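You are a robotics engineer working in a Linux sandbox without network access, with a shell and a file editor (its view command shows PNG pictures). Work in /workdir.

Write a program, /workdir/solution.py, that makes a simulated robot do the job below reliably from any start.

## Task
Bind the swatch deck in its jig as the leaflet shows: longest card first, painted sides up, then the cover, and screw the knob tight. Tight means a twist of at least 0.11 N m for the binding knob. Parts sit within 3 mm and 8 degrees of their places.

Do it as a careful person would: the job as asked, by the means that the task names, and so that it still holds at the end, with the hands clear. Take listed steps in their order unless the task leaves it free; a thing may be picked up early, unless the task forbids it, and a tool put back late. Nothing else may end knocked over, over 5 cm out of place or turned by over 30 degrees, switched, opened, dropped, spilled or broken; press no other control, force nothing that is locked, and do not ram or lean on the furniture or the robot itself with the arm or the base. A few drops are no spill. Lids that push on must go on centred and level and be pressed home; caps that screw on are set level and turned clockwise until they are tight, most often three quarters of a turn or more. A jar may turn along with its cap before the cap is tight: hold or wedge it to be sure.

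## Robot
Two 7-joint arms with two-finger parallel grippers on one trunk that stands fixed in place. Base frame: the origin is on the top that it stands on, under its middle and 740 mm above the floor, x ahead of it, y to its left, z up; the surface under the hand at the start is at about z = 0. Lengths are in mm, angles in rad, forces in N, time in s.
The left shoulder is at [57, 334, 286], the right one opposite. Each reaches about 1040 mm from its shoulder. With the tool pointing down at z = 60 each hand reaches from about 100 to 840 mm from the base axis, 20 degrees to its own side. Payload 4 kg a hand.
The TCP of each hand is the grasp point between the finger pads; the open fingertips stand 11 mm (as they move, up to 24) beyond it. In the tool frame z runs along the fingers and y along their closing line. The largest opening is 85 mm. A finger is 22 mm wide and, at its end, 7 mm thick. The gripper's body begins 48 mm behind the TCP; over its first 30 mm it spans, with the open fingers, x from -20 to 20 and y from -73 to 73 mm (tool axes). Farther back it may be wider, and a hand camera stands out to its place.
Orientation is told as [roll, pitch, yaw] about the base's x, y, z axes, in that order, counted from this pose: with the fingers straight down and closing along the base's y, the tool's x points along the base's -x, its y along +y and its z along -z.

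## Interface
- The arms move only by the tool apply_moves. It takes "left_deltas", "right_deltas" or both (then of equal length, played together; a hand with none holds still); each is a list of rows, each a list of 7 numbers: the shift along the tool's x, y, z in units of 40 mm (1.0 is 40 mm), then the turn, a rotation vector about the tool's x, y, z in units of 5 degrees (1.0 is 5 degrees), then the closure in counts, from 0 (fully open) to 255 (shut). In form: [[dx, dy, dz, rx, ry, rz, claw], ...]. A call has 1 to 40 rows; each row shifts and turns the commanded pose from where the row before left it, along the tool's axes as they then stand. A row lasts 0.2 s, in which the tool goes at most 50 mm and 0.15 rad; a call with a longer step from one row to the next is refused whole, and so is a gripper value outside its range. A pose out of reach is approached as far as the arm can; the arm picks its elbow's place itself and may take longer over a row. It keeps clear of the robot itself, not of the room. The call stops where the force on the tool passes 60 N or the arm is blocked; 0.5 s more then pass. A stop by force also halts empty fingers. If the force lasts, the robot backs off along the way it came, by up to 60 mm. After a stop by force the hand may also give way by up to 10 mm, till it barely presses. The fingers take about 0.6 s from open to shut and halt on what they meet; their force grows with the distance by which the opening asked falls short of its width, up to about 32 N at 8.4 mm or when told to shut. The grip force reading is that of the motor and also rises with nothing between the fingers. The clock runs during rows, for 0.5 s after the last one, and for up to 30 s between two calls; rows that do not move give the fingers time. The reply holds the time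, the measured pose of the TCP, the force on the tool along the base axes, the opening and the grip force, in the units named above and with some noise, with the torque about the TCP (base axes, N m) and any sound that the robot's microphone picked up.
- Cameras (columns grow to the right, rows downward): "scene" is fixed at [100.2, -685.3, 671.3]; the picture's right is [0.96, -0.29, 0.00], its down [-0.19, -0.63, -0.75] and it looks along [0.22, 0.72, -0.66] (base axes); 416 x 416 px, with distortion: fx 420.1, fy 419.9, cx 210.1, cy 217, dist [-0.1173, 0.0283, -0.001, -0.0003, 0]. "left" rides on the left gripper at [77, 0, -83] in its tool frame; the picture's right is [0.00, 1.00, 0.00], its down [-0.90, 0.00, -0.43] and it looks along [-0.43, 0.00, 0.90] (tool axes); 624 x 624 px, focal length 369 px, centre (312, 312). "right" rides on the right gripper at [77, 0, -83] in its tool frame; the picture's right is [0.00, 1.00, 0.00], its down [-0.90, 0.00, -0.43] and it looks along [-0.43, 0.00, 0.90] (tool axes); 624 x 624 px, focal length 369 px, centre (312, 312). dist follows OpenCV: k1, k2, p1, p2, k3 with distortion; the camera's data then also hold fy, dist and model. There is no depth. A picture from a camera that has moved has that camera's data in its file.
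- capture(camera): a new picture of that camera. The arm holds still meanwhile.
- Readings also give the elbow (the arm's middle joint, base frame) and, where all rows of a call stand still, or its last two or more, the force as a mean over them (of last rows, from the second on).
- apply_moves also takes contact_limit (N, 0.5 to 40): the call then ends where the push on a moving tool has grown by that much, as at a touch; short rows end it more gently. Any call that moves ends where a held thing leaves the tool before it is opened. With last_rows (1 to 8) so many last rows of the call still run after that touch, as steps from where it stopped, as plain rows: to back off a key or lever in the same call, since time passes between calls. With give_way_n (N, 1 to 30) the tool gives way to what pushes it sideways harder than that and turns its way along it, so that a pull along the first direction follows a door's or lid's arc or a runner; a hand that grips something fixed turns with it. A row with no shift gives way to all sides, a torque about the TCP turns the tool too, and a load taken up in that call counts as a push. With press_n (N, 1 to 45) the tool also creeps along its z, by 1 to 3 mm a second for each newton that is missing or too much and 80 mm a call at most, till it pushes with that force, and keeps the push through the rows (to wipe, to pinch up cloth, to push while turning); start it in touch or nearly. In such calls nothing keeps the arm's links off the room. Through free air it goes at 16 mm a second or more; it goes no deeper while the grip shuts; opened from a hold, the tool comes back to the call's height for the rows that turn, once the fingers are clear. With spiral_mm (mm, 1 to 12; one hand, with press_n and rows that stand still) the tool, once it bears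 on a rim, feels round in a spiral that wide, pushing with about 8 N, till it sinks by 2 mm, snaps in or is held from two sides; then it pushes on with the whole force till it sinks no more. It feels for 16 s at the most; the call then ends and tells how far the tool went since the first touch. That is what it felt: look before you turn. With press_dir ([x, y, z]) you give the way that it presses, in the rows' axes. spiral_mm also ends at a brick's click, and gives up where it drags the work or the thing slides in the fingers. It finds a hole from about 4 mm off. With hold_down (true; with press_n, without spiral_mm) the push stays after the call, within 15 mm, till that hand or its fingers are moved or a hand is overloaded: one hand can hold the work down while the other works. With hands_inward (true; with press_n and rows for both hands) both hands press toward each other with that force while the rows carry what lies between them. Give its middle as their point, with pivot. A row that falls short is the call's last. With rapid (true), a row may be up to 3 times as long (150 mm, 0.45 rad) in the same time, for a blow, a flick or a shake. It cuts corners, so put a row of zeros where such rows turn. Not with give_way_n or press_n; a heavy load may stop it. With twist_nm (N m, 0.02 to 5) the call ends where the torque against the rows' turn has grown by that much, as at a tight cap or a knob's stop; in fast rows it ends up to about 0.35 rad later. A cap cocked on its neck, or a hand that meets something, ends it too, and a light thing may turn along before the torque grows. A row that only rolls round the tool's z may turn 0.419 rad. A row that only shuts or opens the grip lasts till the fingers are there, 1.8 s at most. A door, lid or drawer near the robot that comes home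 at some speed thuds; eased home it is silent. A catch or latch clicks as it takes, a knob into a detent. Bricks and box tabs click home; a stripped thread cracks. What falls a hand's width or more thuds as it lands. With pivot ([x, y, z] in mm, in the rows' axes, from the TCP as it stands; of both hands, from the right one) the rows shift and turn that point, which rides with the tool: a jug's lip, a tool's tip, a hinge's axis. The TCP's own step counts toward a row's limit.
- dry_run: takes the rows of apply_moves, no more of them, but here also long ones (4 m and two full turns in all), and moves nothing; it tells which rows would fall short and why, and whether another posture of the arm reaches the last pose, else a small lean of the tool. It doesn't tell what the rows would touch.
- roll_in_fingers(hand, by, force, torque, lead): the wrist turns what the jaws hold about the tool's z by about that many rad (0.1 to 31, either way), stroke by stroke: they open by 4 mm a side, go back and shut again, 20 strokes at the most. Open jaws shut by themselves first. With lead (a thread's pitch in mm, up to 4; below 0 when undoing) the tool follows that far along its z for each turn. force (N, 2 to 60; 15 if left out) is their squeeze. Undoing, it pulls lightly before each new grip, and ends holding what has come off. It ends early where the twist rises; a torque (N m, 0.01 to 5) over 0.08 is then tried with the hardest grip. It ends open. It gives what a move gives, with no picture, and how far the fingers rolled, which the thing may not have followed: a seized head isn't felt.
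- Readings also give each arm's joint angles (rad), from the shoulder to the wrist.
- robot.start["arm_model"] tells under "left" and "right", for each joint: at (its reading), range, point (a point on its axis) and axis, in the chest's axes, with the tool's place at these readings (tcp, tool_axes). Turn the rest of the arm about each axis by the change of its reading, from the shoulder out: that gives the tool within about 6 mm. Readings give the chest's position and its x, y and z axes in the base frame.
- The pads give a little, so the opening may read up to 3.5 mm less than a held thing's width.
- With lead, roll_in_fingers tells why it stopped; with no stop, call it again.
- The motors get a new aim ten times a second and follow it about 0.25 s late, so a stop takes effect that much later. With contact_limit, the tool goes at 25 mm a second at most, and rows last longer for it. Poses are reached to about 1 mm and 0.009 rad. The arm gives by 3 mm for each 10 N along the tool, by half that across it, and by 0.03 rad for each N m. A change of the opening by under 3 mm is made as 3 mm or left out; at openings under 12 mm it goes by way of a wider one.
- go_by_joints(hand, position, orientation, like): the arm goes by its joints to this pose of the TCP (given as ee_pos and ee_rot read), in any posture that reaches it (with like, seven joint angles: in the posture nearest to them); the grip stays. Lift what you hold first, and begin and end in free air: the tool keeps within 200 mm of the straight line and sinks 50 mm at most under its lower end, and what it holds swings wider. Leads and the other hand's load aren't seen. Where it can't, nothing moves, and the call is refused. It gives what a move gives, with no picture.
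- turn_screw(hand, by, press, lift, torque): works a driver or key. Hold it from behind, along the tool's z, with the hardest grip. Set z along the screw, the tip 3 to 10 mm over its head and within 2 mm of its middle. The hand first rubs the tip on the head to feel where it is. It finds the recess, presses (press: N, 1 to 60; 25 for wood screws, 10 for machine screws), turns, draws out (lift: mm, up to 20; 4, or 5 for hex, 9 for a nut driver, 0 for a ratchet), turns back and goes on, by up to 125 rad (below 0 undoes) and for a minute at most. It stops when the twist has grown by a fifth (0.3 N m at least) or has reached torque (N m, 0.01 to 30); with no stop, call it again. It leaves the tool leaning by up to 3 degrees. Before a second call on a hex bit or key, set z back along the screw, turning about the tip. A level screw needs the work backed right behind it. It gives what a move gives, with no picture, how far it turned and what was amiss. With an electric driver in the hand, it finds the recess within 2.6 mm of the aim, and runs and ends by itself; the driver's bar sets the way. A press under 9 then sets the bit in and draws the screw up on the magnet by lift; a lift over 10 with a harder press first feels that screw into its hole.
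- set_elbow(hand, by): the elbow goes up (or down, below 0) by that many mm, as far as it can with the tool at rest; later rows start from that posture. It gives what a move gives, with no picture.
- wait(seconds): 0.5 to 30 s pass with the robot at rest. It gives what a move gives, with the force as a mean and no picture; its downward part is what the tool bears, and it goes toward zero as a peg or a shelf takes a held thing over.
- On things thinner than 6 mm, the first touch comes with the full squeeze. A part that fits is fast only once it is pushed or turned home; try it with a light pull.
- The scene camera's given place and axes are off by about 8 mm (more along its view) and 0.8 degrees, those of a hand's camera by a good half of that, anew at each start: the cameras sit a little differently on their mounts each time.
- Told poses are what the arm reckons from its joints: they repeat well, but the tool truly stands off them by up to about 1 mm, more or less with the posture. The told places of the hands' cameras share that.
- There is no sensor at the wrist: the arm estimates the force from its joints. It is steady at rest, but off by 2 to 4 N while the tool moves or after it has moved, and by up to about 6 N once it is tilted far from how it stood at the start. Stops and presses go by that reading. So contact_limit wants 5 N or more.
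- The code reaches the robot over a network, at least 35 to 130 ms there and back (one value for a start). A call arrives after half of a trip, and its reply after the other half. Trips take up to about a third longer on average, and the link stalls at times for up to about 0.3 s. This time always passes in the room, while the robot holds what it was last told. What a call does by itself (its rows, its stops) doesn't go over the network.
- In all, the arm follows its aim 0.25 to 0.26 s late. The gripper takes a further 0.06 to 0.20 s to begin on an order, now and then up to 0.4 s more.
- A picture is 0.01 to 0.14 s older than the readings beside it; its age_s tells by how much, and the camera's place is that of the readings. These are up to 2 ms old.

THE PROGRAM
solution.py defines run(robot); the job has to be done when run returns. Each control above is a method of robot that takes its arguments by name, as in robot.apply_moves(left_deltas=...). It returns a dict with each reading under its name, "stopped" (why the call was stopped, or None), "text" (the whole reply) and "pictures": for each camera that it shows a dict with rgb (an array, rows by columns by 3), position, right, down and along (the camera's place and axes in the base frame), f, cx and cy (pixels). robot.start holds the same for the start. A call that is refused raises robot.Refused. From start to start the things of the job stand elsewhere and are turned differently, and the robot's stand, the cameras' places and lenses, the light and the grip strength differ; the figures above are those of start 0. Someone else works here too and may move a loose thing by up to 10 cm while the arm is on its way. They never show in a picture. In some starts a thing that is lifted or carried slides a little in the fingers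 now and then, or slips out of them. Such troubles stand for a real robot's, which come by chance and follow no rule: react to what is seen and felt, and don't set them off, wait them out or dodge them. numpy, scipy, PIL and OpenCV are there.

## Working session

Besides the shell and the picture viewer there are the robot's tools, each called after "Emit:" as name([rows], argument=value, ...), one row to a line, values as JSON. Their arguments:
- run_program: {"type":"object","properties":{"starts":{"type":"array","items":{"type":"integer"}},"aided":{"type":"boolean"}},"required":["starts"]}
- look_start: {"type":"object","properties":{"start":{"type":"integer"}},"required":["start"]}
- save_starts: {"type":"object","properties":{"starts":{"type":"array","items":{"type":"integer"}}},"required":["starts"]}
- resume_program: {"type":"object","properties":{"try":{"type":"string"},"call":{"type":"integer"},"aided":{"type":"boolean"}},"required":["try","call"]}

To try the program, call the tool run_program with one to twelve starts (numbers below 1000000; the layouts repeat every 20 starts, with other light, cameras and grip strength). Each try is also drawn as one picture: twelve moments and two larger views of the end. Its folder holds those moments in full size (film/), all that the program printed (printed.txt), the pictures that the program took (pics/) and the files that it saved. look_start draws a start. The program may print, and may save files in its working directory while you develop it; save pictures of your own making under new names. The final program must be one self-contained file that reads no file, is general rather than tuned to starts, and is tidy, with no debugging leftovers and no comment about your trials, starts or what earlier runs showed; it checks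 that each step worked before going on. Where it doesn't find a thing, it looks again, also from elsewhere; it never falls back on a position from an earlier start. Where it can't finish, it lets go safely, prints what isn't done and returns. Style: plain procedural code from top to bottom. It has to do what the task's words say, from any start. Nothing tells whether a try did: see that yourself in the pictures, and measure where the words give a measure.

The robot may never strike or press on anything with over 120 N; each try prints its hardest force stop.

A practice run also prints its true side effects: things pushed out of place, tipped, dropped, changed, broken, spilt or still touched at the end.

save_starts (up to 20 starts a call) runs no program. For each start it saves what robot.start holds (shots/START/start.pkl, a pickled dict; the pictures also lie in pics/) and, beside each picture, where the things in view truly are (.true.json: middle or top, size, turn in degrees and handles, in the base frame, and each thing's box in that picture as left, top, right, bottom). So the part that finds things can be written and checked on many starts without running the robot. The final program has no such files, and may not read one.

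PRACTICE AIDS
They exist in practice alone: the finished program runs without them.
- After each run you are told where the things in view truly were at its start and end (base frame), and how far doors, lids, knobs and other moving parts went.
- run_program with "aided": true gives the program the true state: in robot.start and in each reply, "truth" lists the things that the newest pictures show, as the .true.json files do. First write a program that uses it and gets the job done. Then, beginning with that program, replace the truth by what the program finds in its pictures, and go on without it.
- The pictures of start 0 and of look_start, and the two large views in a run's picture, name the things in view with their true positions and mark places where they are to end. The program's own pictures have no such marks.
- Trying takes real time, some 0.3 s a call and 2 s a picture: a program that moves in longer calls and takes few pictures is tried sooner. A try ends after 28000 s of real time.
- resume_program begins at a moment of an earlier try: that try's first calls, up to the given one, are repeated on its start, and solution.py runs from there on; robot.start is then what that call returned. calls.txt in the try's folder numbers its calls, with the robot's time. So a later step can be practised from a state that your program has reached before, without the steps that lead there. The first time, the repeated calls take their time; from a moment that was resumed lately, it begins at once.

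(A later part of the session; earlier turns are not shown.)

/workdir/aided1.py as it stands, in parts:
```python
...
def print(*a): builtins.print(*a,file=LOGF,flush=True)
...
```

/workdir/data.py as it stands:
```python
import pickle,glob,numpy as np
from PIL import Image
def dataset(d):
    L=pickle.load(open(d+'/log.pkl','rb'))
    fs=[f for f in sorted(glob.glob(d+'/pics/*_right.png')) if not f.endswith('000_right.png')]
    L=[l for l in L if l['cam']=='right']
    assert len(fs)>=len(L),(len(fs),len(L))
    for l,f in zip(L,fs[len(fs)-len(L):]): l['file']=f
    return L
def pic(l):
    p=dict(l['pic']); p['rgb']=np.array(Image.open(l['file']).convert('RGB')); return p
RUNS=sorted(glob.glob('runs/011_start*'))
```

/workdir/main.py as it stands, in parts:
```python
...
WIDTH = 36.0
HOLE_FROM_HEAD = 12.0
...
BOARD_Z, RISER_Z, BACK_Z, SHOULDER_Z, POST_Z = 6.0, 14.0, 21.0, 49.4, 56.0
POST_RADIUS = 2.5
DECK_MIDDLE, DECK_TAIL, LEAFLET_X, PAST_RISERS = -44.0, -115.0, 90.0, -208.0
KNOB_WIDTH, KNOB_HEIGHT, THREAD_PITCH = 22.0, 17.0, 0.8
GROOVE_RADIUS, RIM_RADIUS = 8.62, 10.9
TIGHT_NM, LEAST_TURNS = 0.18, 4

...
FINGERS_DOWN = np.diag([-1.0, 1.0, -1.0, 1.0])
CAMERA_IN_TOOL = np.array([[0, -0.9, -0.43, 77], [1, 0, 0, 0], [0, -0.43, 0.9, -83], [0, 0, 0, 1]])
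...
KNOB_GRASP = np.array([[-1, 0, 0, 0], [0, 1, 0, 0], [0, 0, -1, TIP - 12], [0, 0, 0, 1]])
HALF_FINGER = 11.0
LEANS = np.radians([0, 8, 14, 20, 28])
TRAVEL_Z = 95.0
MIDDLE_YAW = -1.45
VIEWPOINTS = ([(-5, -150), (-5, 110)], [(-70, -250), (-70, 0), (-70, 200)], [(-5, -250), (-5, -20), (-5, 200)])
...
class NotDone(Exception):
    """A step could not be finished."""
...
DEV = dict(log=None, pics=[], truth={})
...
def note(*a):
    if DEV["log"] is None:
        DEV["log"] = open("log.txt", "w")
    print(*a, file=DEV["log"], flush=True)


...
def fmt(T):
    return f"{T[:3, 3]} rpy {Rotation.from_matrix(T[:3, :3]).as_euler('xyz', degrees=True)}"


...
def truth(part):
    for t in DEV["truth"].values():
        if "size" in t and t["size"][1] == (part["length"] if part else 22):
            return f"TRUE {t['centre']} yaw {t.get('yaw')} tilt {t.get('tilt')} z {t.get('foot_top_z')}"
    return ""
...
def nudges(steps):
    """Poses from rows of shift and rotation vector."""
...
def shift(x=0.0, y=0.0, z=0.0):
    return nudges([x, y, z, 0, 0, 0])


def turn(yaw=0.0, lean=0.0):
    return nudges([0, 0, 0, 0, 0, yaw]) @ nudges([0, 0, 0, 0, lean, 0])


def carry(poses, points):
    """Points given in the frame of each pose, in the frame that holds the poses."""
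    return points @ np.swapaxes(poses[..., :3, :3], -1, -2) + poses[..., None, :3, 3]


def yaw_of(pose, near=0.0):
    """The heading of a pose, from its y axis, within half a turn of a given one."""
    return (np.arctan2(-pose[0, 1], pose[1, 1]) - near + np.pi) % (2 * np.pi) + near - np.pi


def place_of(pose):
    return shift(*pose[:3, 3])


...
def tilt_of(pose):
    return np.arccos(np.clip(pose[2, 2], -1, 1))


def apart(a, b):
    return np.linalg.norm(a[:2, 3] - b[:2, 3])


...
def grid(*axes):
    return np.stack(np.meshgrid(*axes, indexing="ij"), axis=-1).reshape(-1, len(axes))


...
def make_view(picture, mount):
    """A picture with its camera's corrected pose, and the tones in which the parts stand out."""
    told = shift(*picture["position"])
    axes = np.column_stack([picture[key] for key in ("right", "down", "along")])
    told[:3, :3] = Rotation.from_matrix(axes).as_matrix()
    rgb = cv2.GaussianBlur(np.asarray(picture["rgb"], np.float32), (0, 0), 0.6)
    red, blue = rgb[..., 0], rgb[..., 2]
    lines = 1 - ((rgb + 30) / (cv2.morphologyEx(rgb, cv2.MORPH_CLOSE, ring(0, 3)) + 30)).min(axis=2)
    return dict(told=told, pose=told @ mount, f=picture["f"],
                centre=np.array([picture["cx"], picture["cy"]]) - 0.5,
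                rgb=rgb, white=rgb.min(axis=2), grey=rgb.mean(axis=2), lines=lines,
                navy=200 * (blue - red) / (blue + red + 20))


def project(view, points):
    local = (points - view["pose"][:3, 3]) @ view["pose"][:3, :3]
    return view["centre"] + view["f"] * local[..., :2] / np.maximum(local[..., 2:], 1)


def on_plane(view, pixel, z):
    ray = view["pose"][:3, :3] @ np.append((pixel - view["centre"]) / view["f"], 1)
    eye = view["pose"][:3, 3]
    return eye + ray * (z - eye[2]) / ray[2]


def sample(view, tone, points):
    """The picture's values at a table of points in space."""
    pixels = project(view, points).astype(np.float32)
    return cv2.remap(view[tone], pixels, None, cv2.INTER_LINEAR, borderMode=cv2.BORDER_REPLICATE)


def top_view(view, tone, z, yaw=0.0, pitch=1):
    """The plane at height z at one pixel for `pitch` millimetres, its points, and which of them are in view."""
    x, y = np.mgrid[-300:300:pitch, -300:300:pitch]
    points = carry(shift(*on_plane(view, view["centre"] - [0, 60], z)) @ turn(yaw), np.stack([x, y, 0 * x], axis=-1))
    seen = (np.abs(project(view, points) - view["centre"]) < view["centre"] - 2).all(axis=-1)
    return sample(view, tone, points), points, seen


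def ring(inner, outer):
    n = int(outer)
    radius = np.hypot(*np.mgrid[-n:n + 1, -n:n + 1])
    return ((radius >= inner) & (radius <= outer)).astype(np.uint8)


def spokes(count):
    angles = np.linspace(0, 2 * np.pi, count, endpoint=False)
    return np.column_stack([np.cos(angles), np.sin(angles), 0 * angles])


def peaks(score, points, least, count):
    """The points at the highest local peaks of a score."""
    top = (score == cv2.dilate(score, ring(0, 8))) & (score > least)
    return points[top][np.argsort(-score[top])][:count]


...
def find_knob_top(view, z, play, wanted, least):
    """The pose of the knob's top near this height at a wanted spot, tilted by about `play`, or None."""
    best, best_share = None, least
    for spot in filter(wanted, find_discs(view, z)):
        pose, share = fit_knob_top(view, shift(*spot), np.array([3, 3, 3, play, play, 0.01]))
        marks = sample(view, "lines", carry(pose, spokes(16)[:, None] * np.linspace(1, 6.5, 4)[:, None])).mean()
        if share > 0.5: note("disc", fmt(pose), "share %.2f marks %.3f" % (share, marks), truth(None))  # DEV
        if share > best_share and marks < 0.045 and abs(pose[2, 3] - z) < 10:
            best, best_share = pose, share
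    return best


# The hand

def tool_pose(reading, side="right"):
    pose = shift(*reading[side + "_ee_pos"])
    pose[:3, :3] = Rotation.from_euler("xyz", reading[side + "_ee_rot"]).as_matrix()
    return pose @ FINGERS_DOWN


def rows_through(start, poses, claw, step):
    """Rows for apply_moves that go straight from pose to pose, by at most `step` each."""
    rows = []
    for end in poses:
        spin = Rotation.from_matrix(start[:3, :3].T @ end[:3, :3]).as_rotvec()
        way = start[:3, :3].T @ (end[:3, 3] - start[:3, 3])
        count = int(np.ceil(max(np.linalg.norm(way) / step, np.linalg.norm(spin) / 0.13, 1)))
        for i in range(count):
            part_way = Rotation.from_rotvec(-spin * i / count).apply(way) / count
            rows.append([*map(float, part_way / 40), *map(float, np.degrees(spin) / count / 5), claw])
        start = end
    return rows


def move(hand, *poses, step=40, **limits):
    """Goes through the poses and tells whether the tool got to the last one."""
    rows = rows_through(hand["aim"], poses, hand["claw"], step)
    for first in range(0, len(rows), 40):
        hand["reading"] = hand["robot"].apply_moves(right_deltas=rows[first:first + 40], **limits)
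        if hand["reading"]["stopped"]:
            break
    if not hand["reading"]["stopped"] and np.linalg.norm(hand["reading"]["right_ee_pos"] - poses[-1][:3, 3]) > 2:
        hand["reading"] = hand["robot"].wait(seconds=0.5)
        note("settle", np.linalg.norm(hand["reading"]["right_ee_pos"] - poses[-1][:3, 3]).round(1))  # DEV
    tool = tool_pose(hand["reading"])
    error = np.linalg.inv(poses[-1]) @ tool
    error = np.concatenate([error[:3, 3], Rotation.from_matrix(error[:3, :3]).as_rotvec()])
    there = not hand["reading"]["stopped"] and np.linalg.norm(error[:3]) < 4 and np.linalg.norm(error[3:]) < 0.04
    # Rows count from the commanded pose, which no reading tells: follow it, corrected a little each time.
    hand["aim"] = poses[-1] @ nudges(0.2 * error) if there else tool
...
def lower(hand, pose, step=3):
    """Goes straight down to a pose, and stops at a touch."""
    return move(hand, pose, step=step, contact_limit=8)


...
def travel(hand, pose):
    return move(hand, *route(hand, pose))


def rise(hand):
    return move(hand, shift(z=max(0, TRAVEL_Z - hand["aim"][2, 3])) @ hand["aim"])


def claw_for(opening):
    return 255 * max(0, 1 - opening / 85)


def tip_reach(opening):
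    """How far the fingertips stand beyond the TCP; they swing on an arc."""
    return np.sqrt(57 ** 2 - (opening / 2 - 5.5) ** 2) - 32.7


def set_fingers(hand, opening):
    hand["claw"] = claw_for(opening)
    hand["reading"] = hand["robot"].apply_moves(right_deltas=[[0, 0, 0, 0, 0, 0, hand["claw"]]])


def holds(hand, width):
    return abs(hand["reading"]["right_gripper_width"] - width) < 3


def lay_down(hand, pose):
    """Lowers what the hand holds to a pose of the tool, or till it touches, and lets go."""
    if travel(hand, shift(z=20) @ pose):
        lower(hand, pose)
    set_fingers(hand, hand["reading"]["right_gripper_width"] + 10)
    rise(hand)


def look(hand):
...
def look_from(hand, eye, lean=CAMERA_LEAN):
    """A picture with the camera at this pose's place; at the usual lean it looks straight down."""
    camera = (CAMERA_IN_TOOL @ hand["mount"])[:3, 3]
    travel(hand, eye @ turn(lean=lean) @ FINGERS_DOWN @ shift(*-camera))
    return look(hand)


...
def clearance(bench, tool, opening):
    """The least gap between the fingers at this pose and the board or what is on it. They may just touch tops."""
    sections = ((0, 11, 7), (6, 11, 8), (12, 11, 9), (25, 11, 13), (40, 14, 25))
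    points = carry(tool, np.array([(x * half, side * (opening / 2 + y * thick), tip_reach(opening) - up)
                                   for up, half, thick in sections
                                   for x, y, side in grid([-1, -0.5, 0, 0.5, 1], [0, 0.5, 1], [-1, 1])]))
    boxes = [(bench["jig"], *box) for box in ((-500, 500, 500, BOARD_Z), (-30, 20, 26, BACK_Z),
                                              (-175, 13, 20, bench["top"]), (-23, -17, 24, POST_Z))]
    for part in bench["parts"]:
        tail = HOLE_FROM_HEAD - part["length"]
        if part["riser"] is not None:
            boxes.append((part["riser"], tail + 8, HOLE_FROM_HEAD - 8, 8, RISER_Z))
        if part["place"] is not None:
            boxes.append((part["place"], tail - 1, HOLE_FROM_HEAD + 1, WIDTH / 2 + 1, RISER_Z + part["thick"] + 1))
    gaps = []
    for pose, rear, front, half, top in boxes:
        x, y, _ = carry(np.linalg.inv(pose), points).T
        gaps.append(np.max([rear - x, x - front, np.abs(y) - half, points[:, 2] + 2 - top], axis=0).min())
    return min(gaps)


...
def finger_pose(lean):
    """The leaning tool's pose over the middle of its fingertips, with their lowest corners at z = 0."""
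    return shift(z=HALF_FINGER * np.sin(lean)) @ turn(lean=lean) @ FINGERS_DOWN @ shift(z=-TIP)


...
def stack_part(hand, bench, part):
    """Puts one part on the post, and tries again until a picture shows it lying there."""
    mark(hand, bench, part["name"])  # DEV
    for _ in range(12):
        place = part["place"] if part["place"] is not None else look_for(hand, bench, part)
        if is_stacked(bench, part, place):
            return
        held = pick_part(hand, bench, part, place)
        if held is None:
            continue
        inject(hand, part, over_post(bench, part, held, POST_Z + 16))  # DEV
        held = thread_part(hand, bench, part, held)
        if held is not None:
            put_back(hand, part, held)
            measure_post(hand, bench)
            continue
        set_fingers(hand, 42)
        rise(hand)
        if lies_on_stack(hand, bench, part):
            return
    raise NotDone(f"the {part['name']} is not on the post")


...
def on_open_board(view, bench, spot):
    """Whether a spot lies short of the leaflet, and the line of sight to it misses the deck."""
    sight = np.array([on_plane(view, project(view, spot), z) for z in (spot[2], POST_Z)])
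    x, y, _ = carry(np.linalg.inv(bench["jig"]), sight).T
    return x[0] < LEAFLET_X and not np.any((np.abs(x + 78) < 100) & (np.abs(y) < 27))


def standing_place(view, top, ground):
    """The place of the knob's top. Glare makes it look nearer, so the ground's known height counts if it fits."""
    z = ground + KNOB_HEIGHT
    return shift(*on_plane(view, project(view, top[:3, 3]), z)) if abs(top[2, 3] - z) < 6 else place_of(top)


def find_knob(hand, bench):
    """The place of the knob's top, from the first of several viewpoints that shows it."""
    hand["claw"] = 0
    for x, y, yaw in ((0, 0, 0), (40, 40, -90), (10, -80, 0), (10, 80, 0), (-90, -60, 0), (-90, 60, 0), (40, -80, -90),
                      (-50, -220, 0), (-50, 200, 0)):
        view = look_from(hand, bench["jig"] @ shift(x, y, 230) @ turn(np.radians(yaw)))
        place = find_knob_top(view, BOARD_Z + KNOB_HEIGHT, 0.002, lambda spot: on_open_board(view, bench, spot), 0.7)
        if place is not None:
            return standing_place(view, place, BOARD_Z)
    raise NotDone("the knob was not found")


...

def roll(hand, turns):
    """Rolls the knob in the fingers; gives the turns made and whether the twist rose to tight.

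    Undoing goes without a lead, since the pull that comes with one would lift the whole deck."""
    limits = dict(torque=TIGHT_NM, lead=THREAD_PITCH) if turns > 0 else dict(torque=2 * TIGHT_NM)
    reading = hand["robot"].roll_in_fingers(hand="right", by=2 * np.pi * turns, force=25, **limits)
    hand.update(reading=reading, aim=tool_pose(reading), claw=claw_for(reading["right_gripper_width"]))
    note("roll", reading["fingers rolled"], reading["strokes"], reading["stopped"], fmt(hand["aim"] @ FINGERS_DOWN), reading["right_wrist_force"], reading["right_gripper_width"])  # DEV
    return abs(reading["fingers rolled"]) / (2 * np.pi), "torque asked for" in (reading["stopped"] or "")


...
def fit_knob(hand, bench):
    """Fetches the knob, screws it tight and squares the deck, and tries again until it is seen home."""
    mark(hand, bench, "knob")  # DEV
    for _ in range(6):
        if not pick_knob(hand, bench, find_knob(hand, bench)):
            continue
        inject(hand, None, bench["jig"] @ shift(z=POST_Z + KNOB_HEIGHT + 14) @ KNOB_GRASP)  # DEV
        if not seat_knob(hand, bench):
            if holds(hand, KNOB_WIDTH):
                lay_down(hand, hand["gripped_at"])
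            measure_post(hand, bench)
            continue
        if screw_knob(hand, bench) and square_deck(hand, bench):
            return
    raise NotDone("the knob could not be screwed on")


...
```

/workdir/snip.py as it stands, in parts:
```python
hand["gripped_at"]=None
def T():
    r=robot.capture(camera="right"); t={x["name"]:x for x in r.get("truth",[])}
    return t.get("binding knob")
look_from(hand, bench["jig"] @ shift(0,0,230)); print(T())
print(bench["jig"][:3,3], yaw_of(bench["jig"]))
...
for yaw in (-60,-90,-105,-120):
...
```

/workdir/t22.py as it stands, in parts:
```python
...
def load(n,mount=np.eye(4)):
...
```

View /tmp/m.png

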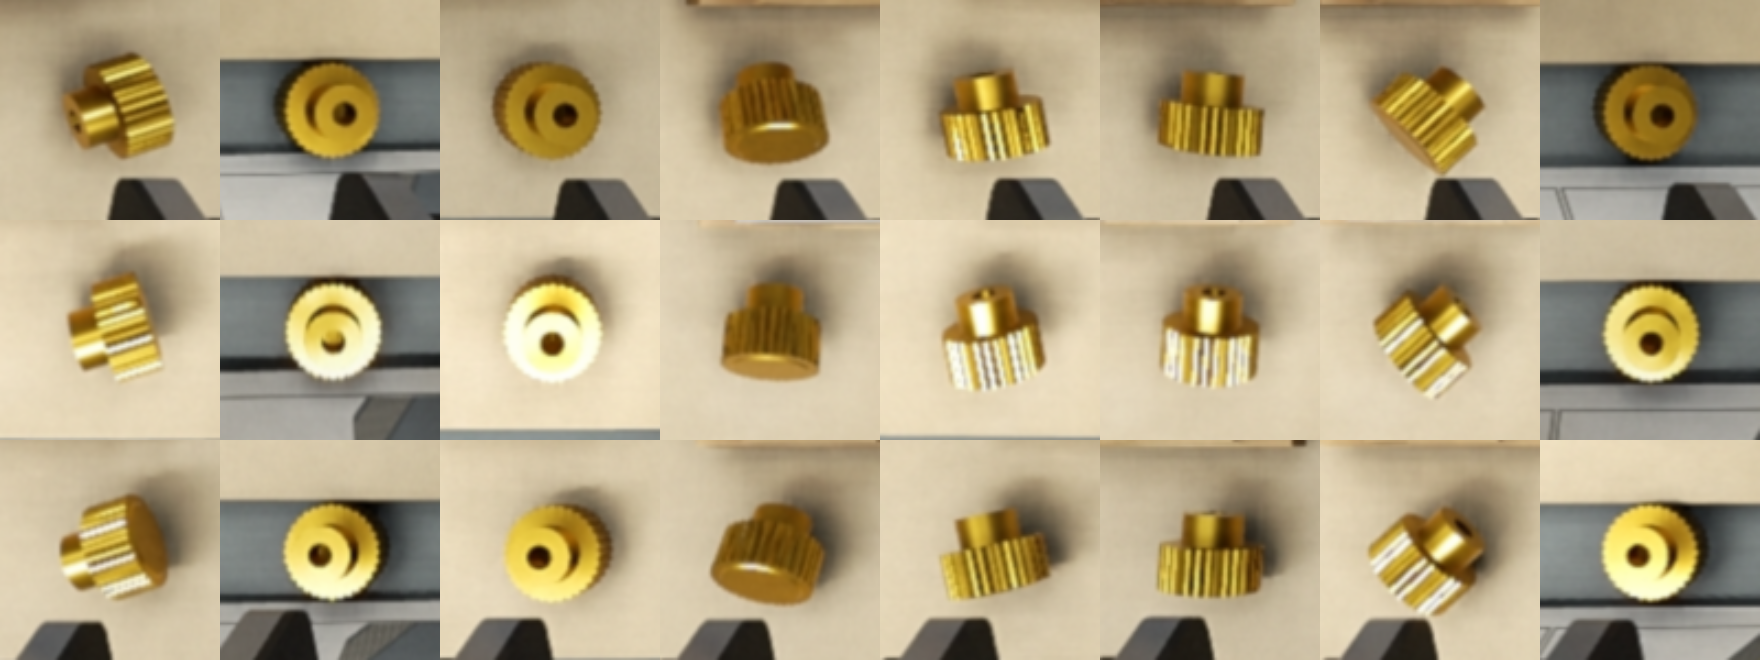

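```bash
cd /workdir && python3 - <<'E'
import json,glob,numpy as np
o=[]
for s in range(1000,1020):
    T={}
    for f in glob.glob(f'shots/{s}/pics/*.true.json')+glob.glob(f'shots/{s}/*.true.json'):
        d=json.load(open(f)); d=d if isinstance(d,list) else d.get('things',d)
        for t in d: T[t['name']]=t
    if 'swatch leaflet' in T and 'umber swatch card' in T:
        u=np.array(T['umber swatch card']['centre']); l=T['swatch leaflet']
        print(s,np.array(l['centre'])-u-[21,-84,-15],l.get('yaw'),l.get('size'),[(k,np.array(v['centre'])[:2]-u[:2]-[21,-84]) for k,v in T.items() if 'card' not in k and 'deck' not in k and 'leaflet' not in k])
E
cat > kv.py <<'E'
import numpy as np,cv2
from main import *
def brass_of(view):
    rgb=view["rgb"]
    y=np.log((rgb[...,:2].mean(axis=2)+20)/(rgb[...,2]+20))
    return y
E
cat > t21.py <<'E'
import sys,numpy as np,cv2,pickle
from data import *
import main as M, kv
from PIL import Image
D=dataset(sys.argv[1])
ims=[]
for l in [l for l in D if l['tag'] in('coarse0','coarse1','coarse2','fine2')][:6]:
    v=M.make_view(pic(l),l['mount']); y=kv.brass_of(v); print(l['tag'],np.percentile(y,[25,50,75,90]))
    ims.append(cv2.applyColorMap((y*200).clip(0,255).astype(np.uint8),cv2.COLORMAP_JET)[...,::-1])
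Image.fromarray(np.vstack([np.hstack(ims[:3]),np.hstack(ims[3:6])])).save('/tmp/m.png')
E
python3 t21.py runs/091_start112
```

```text
1000 [203. -50. 133.] -91.0 [420.0, 193.0, 265.0] [('binding knob', array([66., 32.]))]
1001 [197. -24. 133.] -90.0 [420.0, 193.0, 265.0] [('binding knob', array([21., 41.]))]
1002 [199. -16. 133.] -88.0 [420.0, 193.0, 265.0] [('binding knob', array([54.,  0.]))]
1003 [201. -68. 133.] -90.0 [420.0, 193.0, 265.0] [('binding knob', array([ 59., -21.]))]
1005 [195. -23. 133.] -90.0 [420.0, 193.0, 265.0] [('binding knob', array([54.,  0.]))]
1006 [195. -23. 133.] -90.0 [420.0, 193.0, 265.0] [('binding knob', array([ 46., -29.]))]
1007 [198. -16. 133.] -89.0 [420.0, 193.0, 265.0] [('binding knob', array([54.,  0.]))]
1008 [198. -25. 133.] -91.0 [420.0, 193.0, 265.0] [('binding knob', array([54.,  0.]))]
1009 [199.   3. 133.] -90.0 [420.0, 193.0, 265.0] [('binding knob', array([58., 36.]))]
1010 [199.   3. 133.] -91.0 [420.0, 193.0, 265.0] [('binding knob', array([ 61., -41.]))]
1011 [195. -23. 133.] -90.0 [420.0, 193.0, 265.0] [('binding knob', array([54.,  0.]))]
1013 [208. -75. 133.] -90.0 [420.0, 193.0, 265.0] [('binding knob', array([70., -4.]))]
1014 [195. -23. 133.] -90.0 [420.0, 193.0, 265.0] [('binding knob', array([43., 30.]))]
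1015 [201.  -3. 133.] -92.0 [420.0, 193.0, 265.0] [('binding knob', array([39., 12.]))]
1016 [199. -20. 133.] -91.0 [420.0, 193.0, 265.0] [('binding knob', array([54.,  0.]))]
1017 [209. -45. 133.] -90.0 [420.0, 193.0, 265.0] [('binding knob', array([47., 10.]))]
1018 [202.  14. 133.] -91.0 [420.0, 193.0, 265.0] [('binding knob', array([ 45., -19.]))]
1019 [203. -70. 133.] -89.0 [420.0, 193.0, 265.0] [('binding knob', array([ 40., -27.]))]
coarse0 [0.06 0.16 0.19 0.28]
coarse1 [0.06 0.16 0.19 0.28]
coarse2 [0.06 0.16 0.19 0.28]
fine2 [0.06 0.17 0.21 0.32]
fine2 [0.07 0.17 0.21 0.32]
fine2 [0.06 0.16 0.22 0.31]
```

View /tmp/m.png

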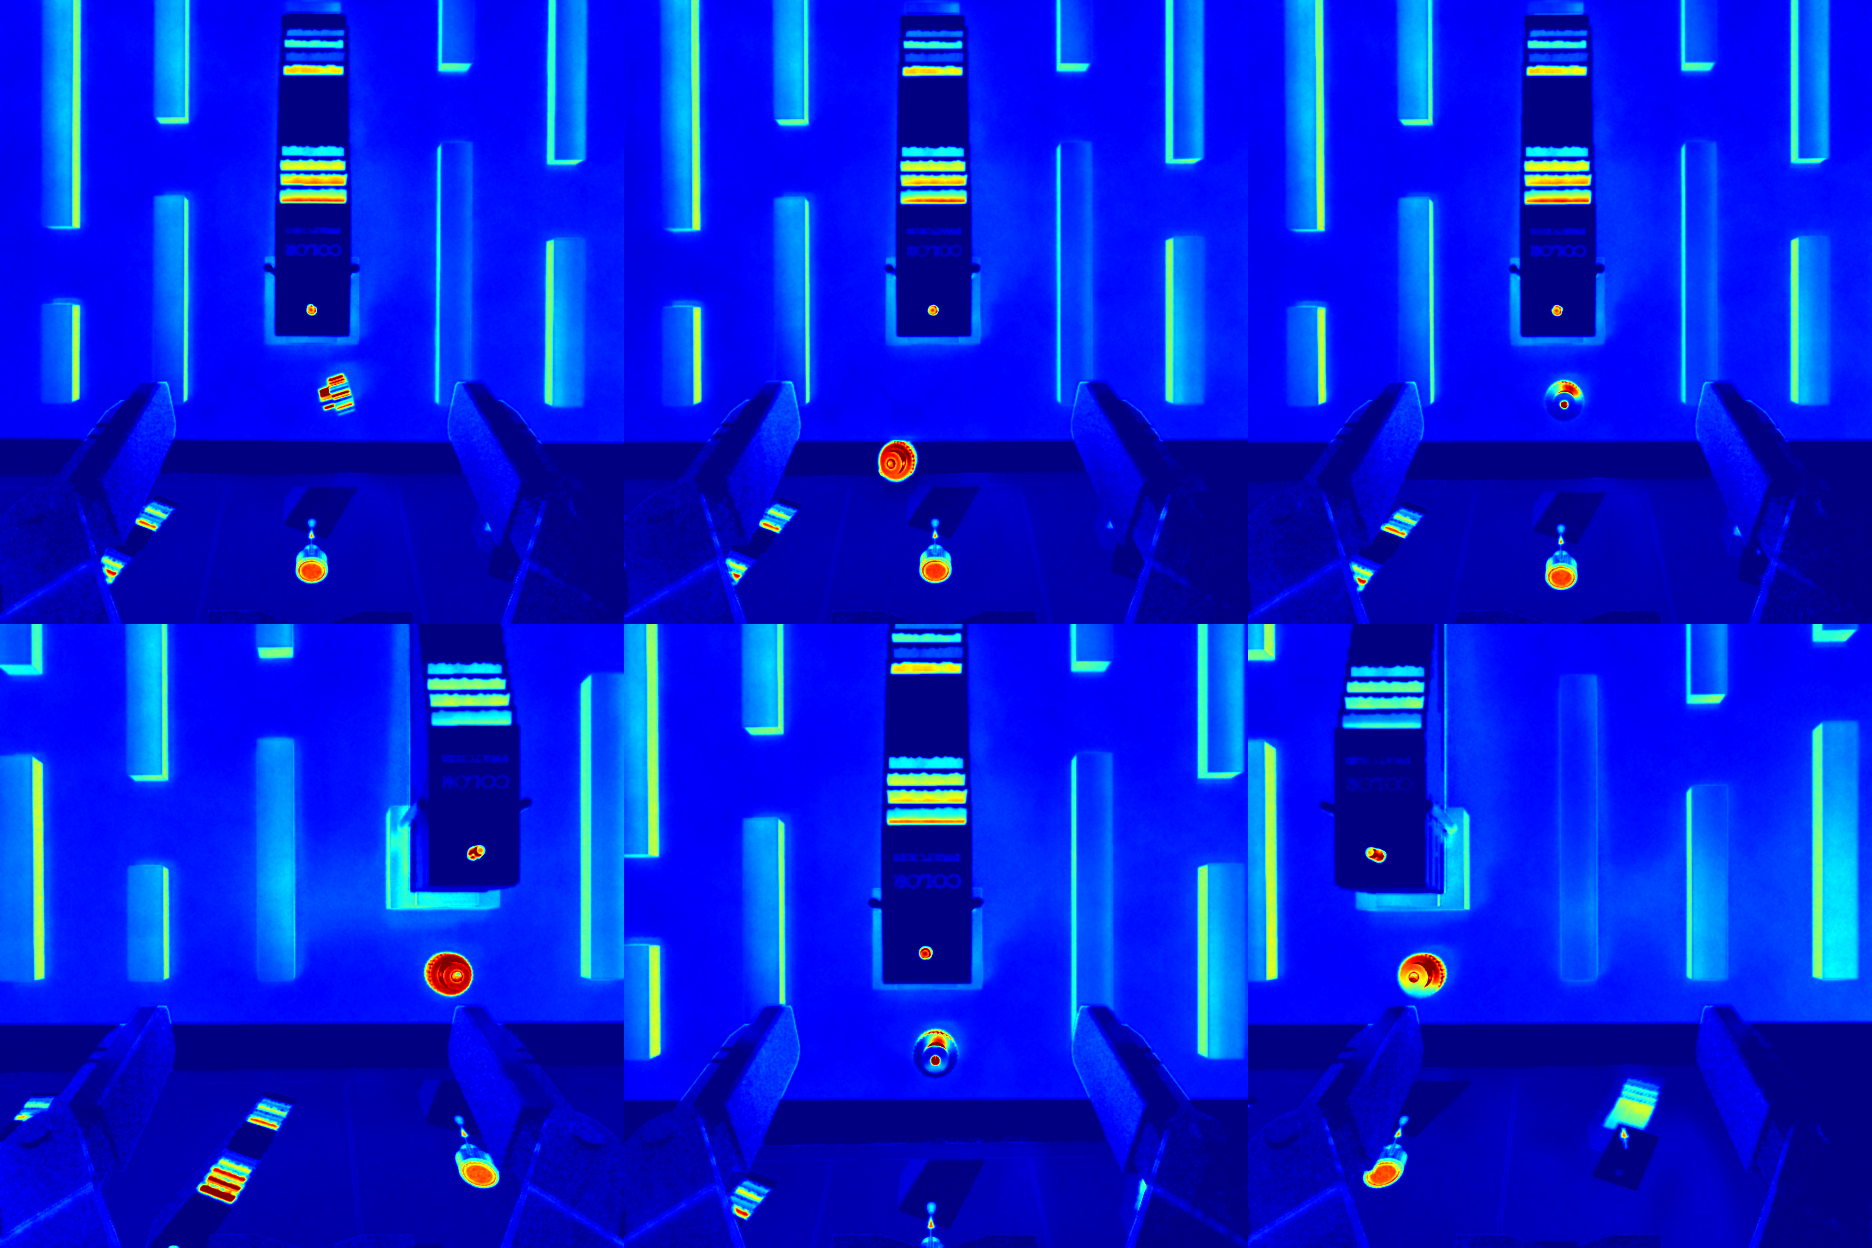

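```bash
cd /workdir && cat > kv.py <<'E'
import numpy as np,cv2
from main import *
HEAD_HEIGHT, COLLAR_RADIUS = 10.0, 6.5
RESTING_TILTS = np.radians([0, 56, 90, 180])

def brass_of(rgb):
    yellow = np.log((rgb[..., :2].mean(axis=2) + 20) / (rgb[..., 2] + 20))
    return cv2.morphologyEx(np.clip((yellow - np.median(yellow) - 0.15) / 0.3, 0, 1), cv2.MORPH_CLOSE, ring(0, 2))

def knob_rims(grow):
    """Points on the rims of the knob's head and collar, grown by so much, about the middle of its head."""
    half, foot = HEAD_HEIGHT / 2 + grow, HEAD_HEIGHT / 2 - KNOB_HEIGHT - grow
    rims = ((KNOB_WIDTH / 2, half), (KNOB_WIDTH / 2, -half), (COLLAR_RADIUS, foot))
    return np.vstack([(radius + grow) * spokes(24) + [0, 0, z] for radius, z in rims])

def resting(spot, yaw, tilt):
    pose = turn(yaw, -tilt)
    return shift(*spot[:2], spot[2] - carry(pose, knob_rims(0))[:, 2].min()) @ pose

def fit_fallen(views, spot, out=None):
    def score(poses):
        return np.mean([sample(view, "brass", carry(poses, knob_rims(-0.7))).mean(axis=1)
                        - W*sample(view, "brass", carry(poses, knob_rims(G))).mean(axis=1) for view in views], axis=0)
    fits=[]
    for tilt in RESTING_TILTS:
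        for yaw in np.radians(np.arange(0, 360, 10)) if 0<tilt<3 else [0]:
            pose = resting(spot, yaw, tilt)
            for reach in (9, 2):
                near = np.linspace(-reach, reach, 7)
                poses = nudges(grid(near, near, [0], [0], [0], [0])) @ pose
                scores = score(poses)
                pose = poses[scores.argmax()]
            fits.append((scores.max(), np.degrees(tilt), np.degrees(yaw), pose))
    return sorted(fits,key=lambda f:-f[0])
W=1.0;G=2.0
E
cat > t22.py <<'E'
import sys,numpy as np,cv2,pickle,time
from data import *
import main as M, kv
for run in sys.argv[1:]:
  D=dataset(run)
  for n in range(8):
    L=[l for l in D if l['tag']=='fine%d'%n]
    if not L: continue
    k=L[-1]['truth']['binding knob']; c=np.array(k['centre'])
    V=[M.make_view(pic(l),l['mount']) for l in L]
    for v in V: v['brass']=kv.brass_of(v['rgb'])
    g=0 if c[2]<12 else 6 if c[2]<30 else 50
    t=time.time()
    F=kv.fit_fallen(V,np.array([c[0]+3,c[1]-2,g]))
    best=F[0]; mid=(best[3]@M.shift(z=-3.5))[:3,3]
    others={}
    for f in F: others.setdefault(round(f[1]),round(float(f[0]),2))
    print(run[-9:],n,'true tilt',k.get('tilt'),'yaw',k.get('yaw'),'| fit',round(best[1]),round(best[2]),'err',(mid-c).round(1),others,'%.1fs'%(time.time()-t))
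E
python3 t22.py runs/091_start112
```

```text
_start112 0 true tilt 90 yaw -162.0 | fit 90 290 err [-0.1  0.7  0. ] {90: 0.61, 56: 0.45, 0: 0.4, 180: 0.36} 0.2s
_start112 1 true tilt 180 yaw -133.0 | fit 90 200 err [-1.6 -0.2  2. ] {90: 0.42, 56: 0.38, 180: 0.37, 0: 0.28} 0.2s
_start112 2 true tilt 180 yaw -168.0 | fit 90 180 err [-1.2  2.3  2. ] {90: 0.42, 180: 0.4, 56: 0.35, 0: 0.28} 0.2s
_start112 3 true tilt 55 yaw 72.0 | fit 56 180 err [-0.6  0.3  0.1] {56: 0.6, 90: 0.57, 180: 0.45, 0: 0.4} 0.2s
_start112 4 true tilt 90 yaw 102.0 | fit 90 190 err [0.2 0.4 0. ] {90: 0.64, 56: 0.41, 180: 0.38, 0: 0.33} 0.2s
_start112 5 true tilt 90 yaw 86.0 | fit 90 180 err [0.2 0.3 0. ] {90: 0.61, 56: 0.41, 180: 0.39, 0: 0.35} 0.2s
_start112 6 true tilt 90 yaw 42.0 | fit 90 130 err [0.8 1.3 0. ] {90: 0.53, 56: 0.43, 180: 0.38, 0: 0.35} 0.2s
_start112 7 true tilt 180 yaw -145.0 | fit 90 200 err [-1.6 -0.2  2. ] {90: 0.47, 180: 0.44, 56: 0.43, 0: 0.33} 0.2s
```

```bash
cd /workdir && cat > kv.py <<'E'
import numpy as np,cv2
from main import *
HEAD_HEIGHT, COLLAR_RADIUS = 10.0, 6.5
RESTING_TILTS = np.radians([0, 56, 90, 180])
LEVEL=0.4
def brass_of(rgb):
    yellow = np.log((rgb[..., :2].mean(axis=2) + 20) / (rgb[..., 2] + 20))
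    return cv2.morphologyEx(np.clip((yellow - np.median(yellow) - 0.15) / 0.3, 0, 1), cv2.MORPH_CLOSE, ring(0, 2))

def knob_rims(pose):
    """Points on the two rims of the knob's head and on those of its collar, for a pose of the head's middle."""
    bodies = ((KNOB_WIDTH / 2, HEAD_HEIGHT), (COLLAR_RADIUS, KNOB_HEIGHT))
    return carry(pose, np.array([[radius * way + [0, 0, HEAD_HEIGHT / 2 - z] for way in spokes(24) for z in (0, height)]
                                 for radius, height in bodies]))

def resting(spot, yaw, tilt):
    pose = turn(yaw, -tilt)
    return shift(*spot) @ shift(z=-knob_rims(pose)[..., 2].min()) @ pose

def silhouette(view, pose, middle):
    eye = view["pose"][:3, 3]
    mask = np.zeros((80, 80), np.float32)
    for rims in knob_rims(pose):
        shadow = eye + (rims - eye) * (middle[2] - eye[2]) / (rims[:, 2:] - eye[2]) - middle
        cv2.fillConvexPoly(mask, cv2.convexHull(np.round(2 * shadow[:, 1::-1] + 40).astype(np.int32)), 1)
    return mask

def fit_fallen(views, spot):
    middle = spot + [0, 0, 10]
    x, y = np.mgrid[-35:35:0.5, -35:35:0.5]
    flats = [sample(view, "brass", middle + np.stack([x, y, 0 * x], axis=-1)) - LEVEL for view in views]
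    fits=[]
    for tilt in RESTING_TILTS:
        for yaw in np.radians(np.arange(0, 360, 7.5)) if 0<tilt<3 else [0]:
            pose = resting(spot, yaw, tilt)
            scores = np.mean([cv2.matchTemplate(flat, silhouette(view, pose, middle), cv2.TM_CCORR) for view, flat in zip(views, flats)], axis=0)
            _, score, _, (column, row) = cv2.minMaxLoc(scores)
            fits.append((score/4, np.degrees(tilt), np.degrees(yaw), shift(row / 2 - 15, column / 2 - 15) @ pose))
    return sorted(fits,key=lambda f:-f[0])
E
sed -i 's/round(float(f\[0\]),2)/round(float(f[0]))/' t22.py; python3 t22.py runs/091_start112
python3 mktest.py 080_start1009 knob snip_drops.py
```

```text
_start112 0 true tilt 90 yaw -162.0 | fit 90 285 err [-0.1  0.6  0. ] {90: 188, 56: 176, 0: 161, 180: 159} 0.3s
_start112 1 true tilt 180 yaw -133.0 | fit 180 0 err [ 0.   0.5 -0.5] {180: 128, 56: 118, 90: 116, 0: 105} 0.3s
_start112 2 true tilt 180 yaw -168.0 | fit 180 0 err [ 0.5  0.5 -0.5] {180: 140, 56: 118, 90: 115, 0: 104} 0.3s
_start112 3 true tilt 55 yaw 72.0 | fit 56 180 err [-0.4  0.5  0.1] {56: 241, 90: 227, 0: 220, 180: 220} 0.3s
_start112 4 true tilt 90 yaw 102.0 | fit 90 195 err [0.1 0.6 0. ] {90: 153, 56: 139, 180: 131, 0: 126} 0.3s
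_start112 5 true tilt 90 yaw 86.0 | fit 90 172 err [0.  0.5 0. ] {90: 162, 56: 147, 180: 137, 0: 135} 0.3s
_start112 6 true tilt 90 yaw 42.0 | fit 90 135 err [0.5 1.  0. ] {90: 151, 56: 136, 180: 126, 0: 125} 0.3s
_start112 7 true tilt 180 yaw -145.0 | fit 180 0 err [ 0.5  0.5 -0.5] {180: 175, 56: 165, 90: 160, 0: 154} 0.3s
call ['357']
```

```bash
cd /workdir && python3 - <<'E'
s=open('main.py').read()
def rep(a,b):
    global s
    assert s.count(a)==1,(s.count(a),a)
    s=s.replace(a,b)
rep('''DECK_MIDDLE, DECK_TAIL, LEAFLET_X, PAST_RISERS = -44.0, -115.0, 90.0, -208.0
KNOB_WIDTH, KNOB_HEIGHT, THREAD_PITCH = 22.0, 17.0, 0.8
GROOVE_RADIUS, RIM_RADIUS = 8.62, 10.9
''','''PAST_RISERS, DECK_TAIL, DECK_MIDDLE, BOARD_END, LEAFLET_X = -208.0, -115.0, -44.0, 77.0, 100.0
LEAFLET_SLOPE = 0.73
KNOB_WIDTH, KNOB_HEIGHT, KNURL_HEIGHT, THREAD_PITCH = 22.0, 17.0, 10.0, 0.8
GROOVE_RADIUS, RIM_RADIUS, COLLAR_RADIUS = 8.62, 10.9, 6.5
RESTING_TILTS = np.radians([0, 56, 90, 180])
''')
rep('''LEANS = np.radians([0, 8, 14, 20, 28])
''','''LEANS = np.radians([0, 8, 14, 20, 28])
CLEAR_SPOT, CLEAR_SPOT_YAW, CLEAR_SPOT_LEAN = (55.0, -28.0), np.radians(-100), np.radians(70)
''')
rep('''    red, blue = rgb[..., 0], rgb[..., 2]
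''','''    red, green, blue = np.moveaxis(rgb, 2, 0)
    yellow = np.log((red + green + 40) / (2 * blue + 40))
    brass = cv2.morphologyEx(np.clip((yellow - np.median(yellow) - 0.15) / 0.3, 0, 1), cv2.MORPH_CLOSE, ring(0, 2))
''')
rep('''grey=rgb.mean(axis=2), lines=lines,''','''grey=rgb.mean(axis=2), lines=lines, brass=brass,''')
rep('''    return best


# The hand
''','''    return best


def find_brass(view, z):
    """Likely places of a fallen knob near this height: patches of brass of its size."""
    flat, points, seen = top_view(view, "brass", z)
    return peaks((cv2.blur(flat, (15, 15)) - cv2.blur(flat, (45, 45))) * seen, points, 0.45, 10)


def knob_rims(top):
    """Points on both rims of the knob's knurled head, and on both of its collar."""
    return carry(top, np.array([[radius * way - [0, 0, z] for way in spokes(24) for z in (0, height)]
                                for radius, height in ((RIM_RADIUS, KNURL_HEIGHT), (COLLAR_RADIUS, KNOB_HEIGHT))]))


def resting_at(spot, top):
    """The shift that brings the knob from this pose to rest with its head over a spot of the ground."""
    return shift(*spot - [*(top @ shift(z=-KNURL_HEIGHT / 2))[:2, 3], knob_rims(top)[..., 2].min()])


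def silhouette(view, top, middle):
    """How the knob shows on the level plane round a point, at two pixels a millimetre."""
    eye = view["pose"][:3, 3]
    mask = np.zeros((80, 80), np.float32)
    for rims in knob_rims(top):
        cast = eye + (rims - eye) * (middle[2] - eye[2]) / (rims[:, 2:] - eye[2]) - middle
        cv2.fillConvexPoly(mask, cv2.convexHull(np.round(2 * cast[:, 1::-1] + 40).astype(np.int32)), 1)
    return mask


def fit_fallen_knob(views, spot):
    """The resting pose near a spot of the ground in which the knob covers the brass in all views best, or None."""
    middle = spot + [0, 0, KNURL_HEIGHT]
    x, y = np.mgrid[-35:35:0.5, -35:35:0.5]
    flats = [sample(view, "brass", middle + np.stack([x, y, 0 * x], axis=-1)) - 0.4 for view in views]
    fits = []
    for tilt, yaw in grid(RESTING_TILTS, np.radians(np.arange(0, 360, 7.5))):
        top = resting_at(spot, turn(yaw, -tilt)) @ turn(yaw, -tilt)
        scores = [cv2.matchTemplate(flat, silhouette(view, top, middle), cv2.TM_CCORR) for view, flat in zip(views, flats)]
        _, score, _, (column, row) = cv2.minMaxLoc(np.mean(scores, axis=0))
        fits.append((shift(row / 2 - 15, column / 2 - 15) @ top, score))
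    top, score = max(fits, key=lambda fit: fit[1])
    note("FALLEN tilt %.0f yaw %.0f" % (np.degrees(tilt_of(top)), np.degrees(yaw_of(top))), (top @ shift(z=-8.5))[:3, 3], "score %.0f" % score, truth(None))  # DEV
    return top if score > 250 else None


# The hand
''')
rep('''    """The least gap between the fingers at this pose and the board or what is on it. They may just touch tops."""''',
'''    """The least gap between the hand at this pose and the things of the job. The fingers may just touch tops."""''')
rep('''    points = carry(tool, np.array([(x * half, side * (opening / 2 + y * thick), tip_reach(opening) - up)
                                   for up, half, thick in sections
                                   for x, y, side in grid([-1, -0.5, 0, 0.5, 1], [0, 0.5, 1], [-1, 1])]))
    boxes = [(bench["jig"], *box) for box in ((-500, 500, 500, BOARD_Z), (-30, 20, 26, BACK_Z),
                                              (-175, 13, 20, bench["top"]), (-23, -17, 24, POST_Z))]
''','''    fingers = [(x * half, side * (opening / 2 + y * thick), tip_reach(opening) - up) for up, half, thick in sections
               for x, y, side in grid([-1, -0.5, 0, 0.5, 1], [0, 0.5, 1], [-1, 1])]
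    points = carry(tool, np.vstack([fingers, CAMERA_IN_TOOL[:3, 3] + grid([20], [-25, 25], [5])]))
    boxes = [(bench["jig"], *box) for box in ((-500, 500, 500, 0), (-500, BOARD_END, 500, BOARD_Z), (-30, 20, 26, BACK_Z),
                                              (-175, 13, 20, bench["top"]), (-23, -17, 24, POST_Z))]
''')
rep('''    gaps = []
    for pose, rear''','''    x, _, z = carry(np.linalg.inv(bench["jig"]), points).T
    gaps = [np.min(LEAFLET_X + LEAFLET_SLOPE * z - x)]
    for pose, rear''')
rep('''    return shift(z=HALF_FINGER * np.sin(lean)) @''','''    return shift(z=HALF_FINGER * np.sin(abs(lean))) @''')
a=s.index('def find_knob(hand, bench):'); b=s.index('def roll(hand, turns):')
s=s[:a]+'''def ground_under(view, bench, spot):
    """The point of the cover, the board or the table under a knob that shows at this spot. Elsewhere None."""
    on_cover = on_plane(view, project(view, spot), bench["top"] + KNURL_HEIGHT)
    (x, y, _), (ahead, _, _) = carry(np.linalg.inv(bench["jig"]), np.array([on_cover, spot]))
    if DECK_MIDDLE < x < HOLE_FROM_HEAD and abs(y) < WIDTH / 2:
        return on_cover - [0, 0, KNURL_HEIGHT]
    return np.append(spot[:2], BOARD_Z * (ahead < BOARD_END)) if on_open_board(view, bench, spot) else None


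def measure_fallen_knob(hand, bench, spot):
    """The pose of the knob's top from three close views of a spot of the ground, or None."""
    x, y, _ = (np.linalg.inv(bench["jig"]) @ shift(*spot))[:3, 3]
    views = [look_from(hand, bench["jig"] @ shift(min(x, 40) + along, y + across, 210) @ turn(-np.pi / 2))
             for along, across in ((-55, -15), (0, 15), (55, -15))]
    return fit_fallen_knob(views, spot)


def find_knob(hand, bench):
    """The pose of the knob's top, however it lies, from the first of several viewpoints that shows it."""
    hand["claw"] = 0
    for x, y, yaw in ((0, 0, 0), (40, 40, -90), (10, -80, 0), (10, 80, 0), (-90, -60, 0), (-90, 60, 0), (40, -80, -90),
                      (-50, -220, 0), (-50, 200, 0)):
        view = look_from(hand, bench["jig"] @ shift(x, y, 230) @ turn(np.radians(yaw)))
        top = find_knob_top(view, BOARD_Z + KNOB_HEIGHT, 0.002, lambda spot: on_open_board(view, bench, spot), 0.7)
        if top is not None:
            return standing_place(view, top, BOARD_Z)
        for spot in find_brass(view, BOARD_Z + KNURL_HEIGHT):
            ground = ground_under(view, bench, spot)
            top = None if ground is None else measure_fallen_knob(hand, bench, ground)
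            if top is not None:
                return top
    raise NotDone("the knob was not found")


def see_knob(view, place, play=0.002):
    """The pose of the knob's top, if the picture shows it near this place."""
    return find_knob_top(view, place[2, 3], play, lambda spot: apart(shift(*spot), place) < 10, 0.55)


def holds_knob(hand):
    """Whether the knob is between the fingers, whichever way round."""
    return KNOB_HEIGHT - 3 < hand["reading"]["right_gripper_width"] < KNOB_WIDTH + 6


def grip_knob(hand, grasp):
    """Comes down on the knob, grips it and lifts it; tells whether it is in the hand."""
    set_fingers(hand, 34)
    if move(hand, shift(z=50) @ grasp):
        lower(hand, grasp, step=5)
        if hand["aim"][2, 3] < grasp[2, 3] + 3:
            set_fingers(hand, 0)
            hand["gripped_at"] = hand["aim"]
            note("grip", hand["reading"]["right_gripper_width"])  # DEV
            if not holds_knob(hand):
                set_fingers(hand, 34)
    rise(hand)
    return holds_knob(hand)


def right_knob(hand, bench, top):
    """Takes a fallen knob to a clear spot. If the grip allows, the hand leans to tip it toward upright there.

    Otherwise the knob is only turned, so that the next grip does allow it."""
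    x, y, z = (top @ shift(z=-KNURL_HEIGHT / 2))[:3, 3]
    tips = shift(x, y, max(z - 7, knob_rims(top)[..., 2].min() + 2)) @ turn(yaw_of(top))
    skews = np.radians([0, 180, 90, -90, 30, -30, 60, -60, 120, -120, 150, -150])
    grasps = [tips @ finger_pose(-0.25)] + [tips @ turn(skew) @ finger_pose(0) for skew in skews]
    grasp = max(grasps, key=lambda grasp: min(clearance(bench, grasp, 32), 1))
    held = np.linalg.inv(grasp) @ top
    along, across, down = held[:3, 2]
    if along > -0.1 and abs(across) < 0.1:
        tool = turn(CLEAR_SPOT_YAW, min(np.arctan2(abs(along), -down), CLEAR_SPOT_LEAN)) @ FINGERS_DOWN
    else:
        tool = turn(CLEAR_SPOT_YAW + yaw_of(grasp) - yaw_of(top)) @ FINGERS_DOWN
    note("right", fmt(grasp @ FINGERS_DOWN), "clearance %.1f" % clearance(bench, grasp, 32), "then", fmt(tool @ FINGERS_DOWN))  # DEV
    if travel(hand, shift(z=60) @ grasp) and grip_knob(hand, grasp):
        lay_down(hand, bench["jig"] @ resting_at(np.append(CLEAR_SPOT, BOARD_Z + 0.5), tool @ held) @ tool)


def pick_knob(hand, bench, place):
    """Takes the upright knob by its knurl from above; tells whether it is in the hand."""
    grasps = [turn(yaw) @ KNOB_GRASP for yaw in np.radians([0, -15, 15, -30, 30, -45, 45, -60, 60, -75, -90, -105])]
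    grasp = max(grasps, key=lambda grasp: min(clearance(bench, place @ grasp, 34), 5))
    hand["claw"] = claw_for(60)
    travel(hand, shift(z=60) @ place @ grasp)
    view = look(hand)
    top = see_knob(view, place)
    note("knob grasp", fmt(place @ grasp @ FINGERS_DOWN), "clearance", clearance(bench, place @ grasp, 34))  # DEV
    return top is not None and grip_knob(hand, standing_place(view, top, place[2, 3] - KNOB_HEIGHT) @ grasp)


'''+s[b:]
rep('''    for _ in range(6):
        if not pick_knob(hand, bench, find_knob(hand, bench)):
            continue
''','''    for _ in range(12):
        top = find_knob(hand, bench)
        if tilt_of(top) > 0.1:
            right_knob(hand, bench, top)
            continue
        if not pick_knob(hand, bench, place_of(top)):
            continue
''')
rep('''            if holds(hand, KNOB_WIDTH):
                lay_down(hand, hand["gripped_at"])''','''            if holds_knob(hand):
                lay_down(hand, hand["gripped_at"])''')
open('main.py','w').write(s)
E
cat > snip_right.py <<'E'
hand["gripped_at"]=None
rng=np.random.default_rng()
def K():
    k=DEV["truth"].get("binding knob")
    return (np.array(k["centre"])-bench["jig"][:3,3].round()).tolist(), k.get("tilt",0)
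for n in range(N):
    seq=[]
    for _ in range(7):
        top=find_knob(hand,bench)
        seq.append((K(),round(np.degrees(tilt_of(top)))))
        if tilt_of(top)>0.1: right_knob(hand,bench,top)
        elif pick_knob(hand,bench,place_of(top)): break
    else:
        print(n,"FAILED",seq); return
    print(n,seq); note("==== drop",n)
    if n==N-1: break
    goal=bench["jig"]@shift(rng.uniform(38,58),rng.uniform(-35,35),rng.uniform(55,95)) if rng.random()<0.65 else bench["jig"]@shift(rng.uniform(-2,25)*(rng.random()<0.6),rng.uniform(-3,3),rng.uniform(92,100))
    travel(hand, goal@turn(rng.uniform(-0.5,0.3),lean=rng.uniform(-0.1,0.4) if goal[2,3]<90 else 0)@FINGERS_DOWN)
    robot.apply_moves(right_deltas=[[rng.normal()*0.1,rng.normal()*0.1,-0.2,0,0,0,claw_for(32)]]*3)
    hand["reading"]=robot.wait(seconds=2); hand["aim"]=tool_pose(hand["reading"]); hand["claw"]=0
lay_down(hand,hand["gripped_at"])
E
sed 's/\bN\b/3/g' snip_right.py > snip.py; python3 mktest.py 067_start112 knob snip.py
```

```text
call ['353']
```

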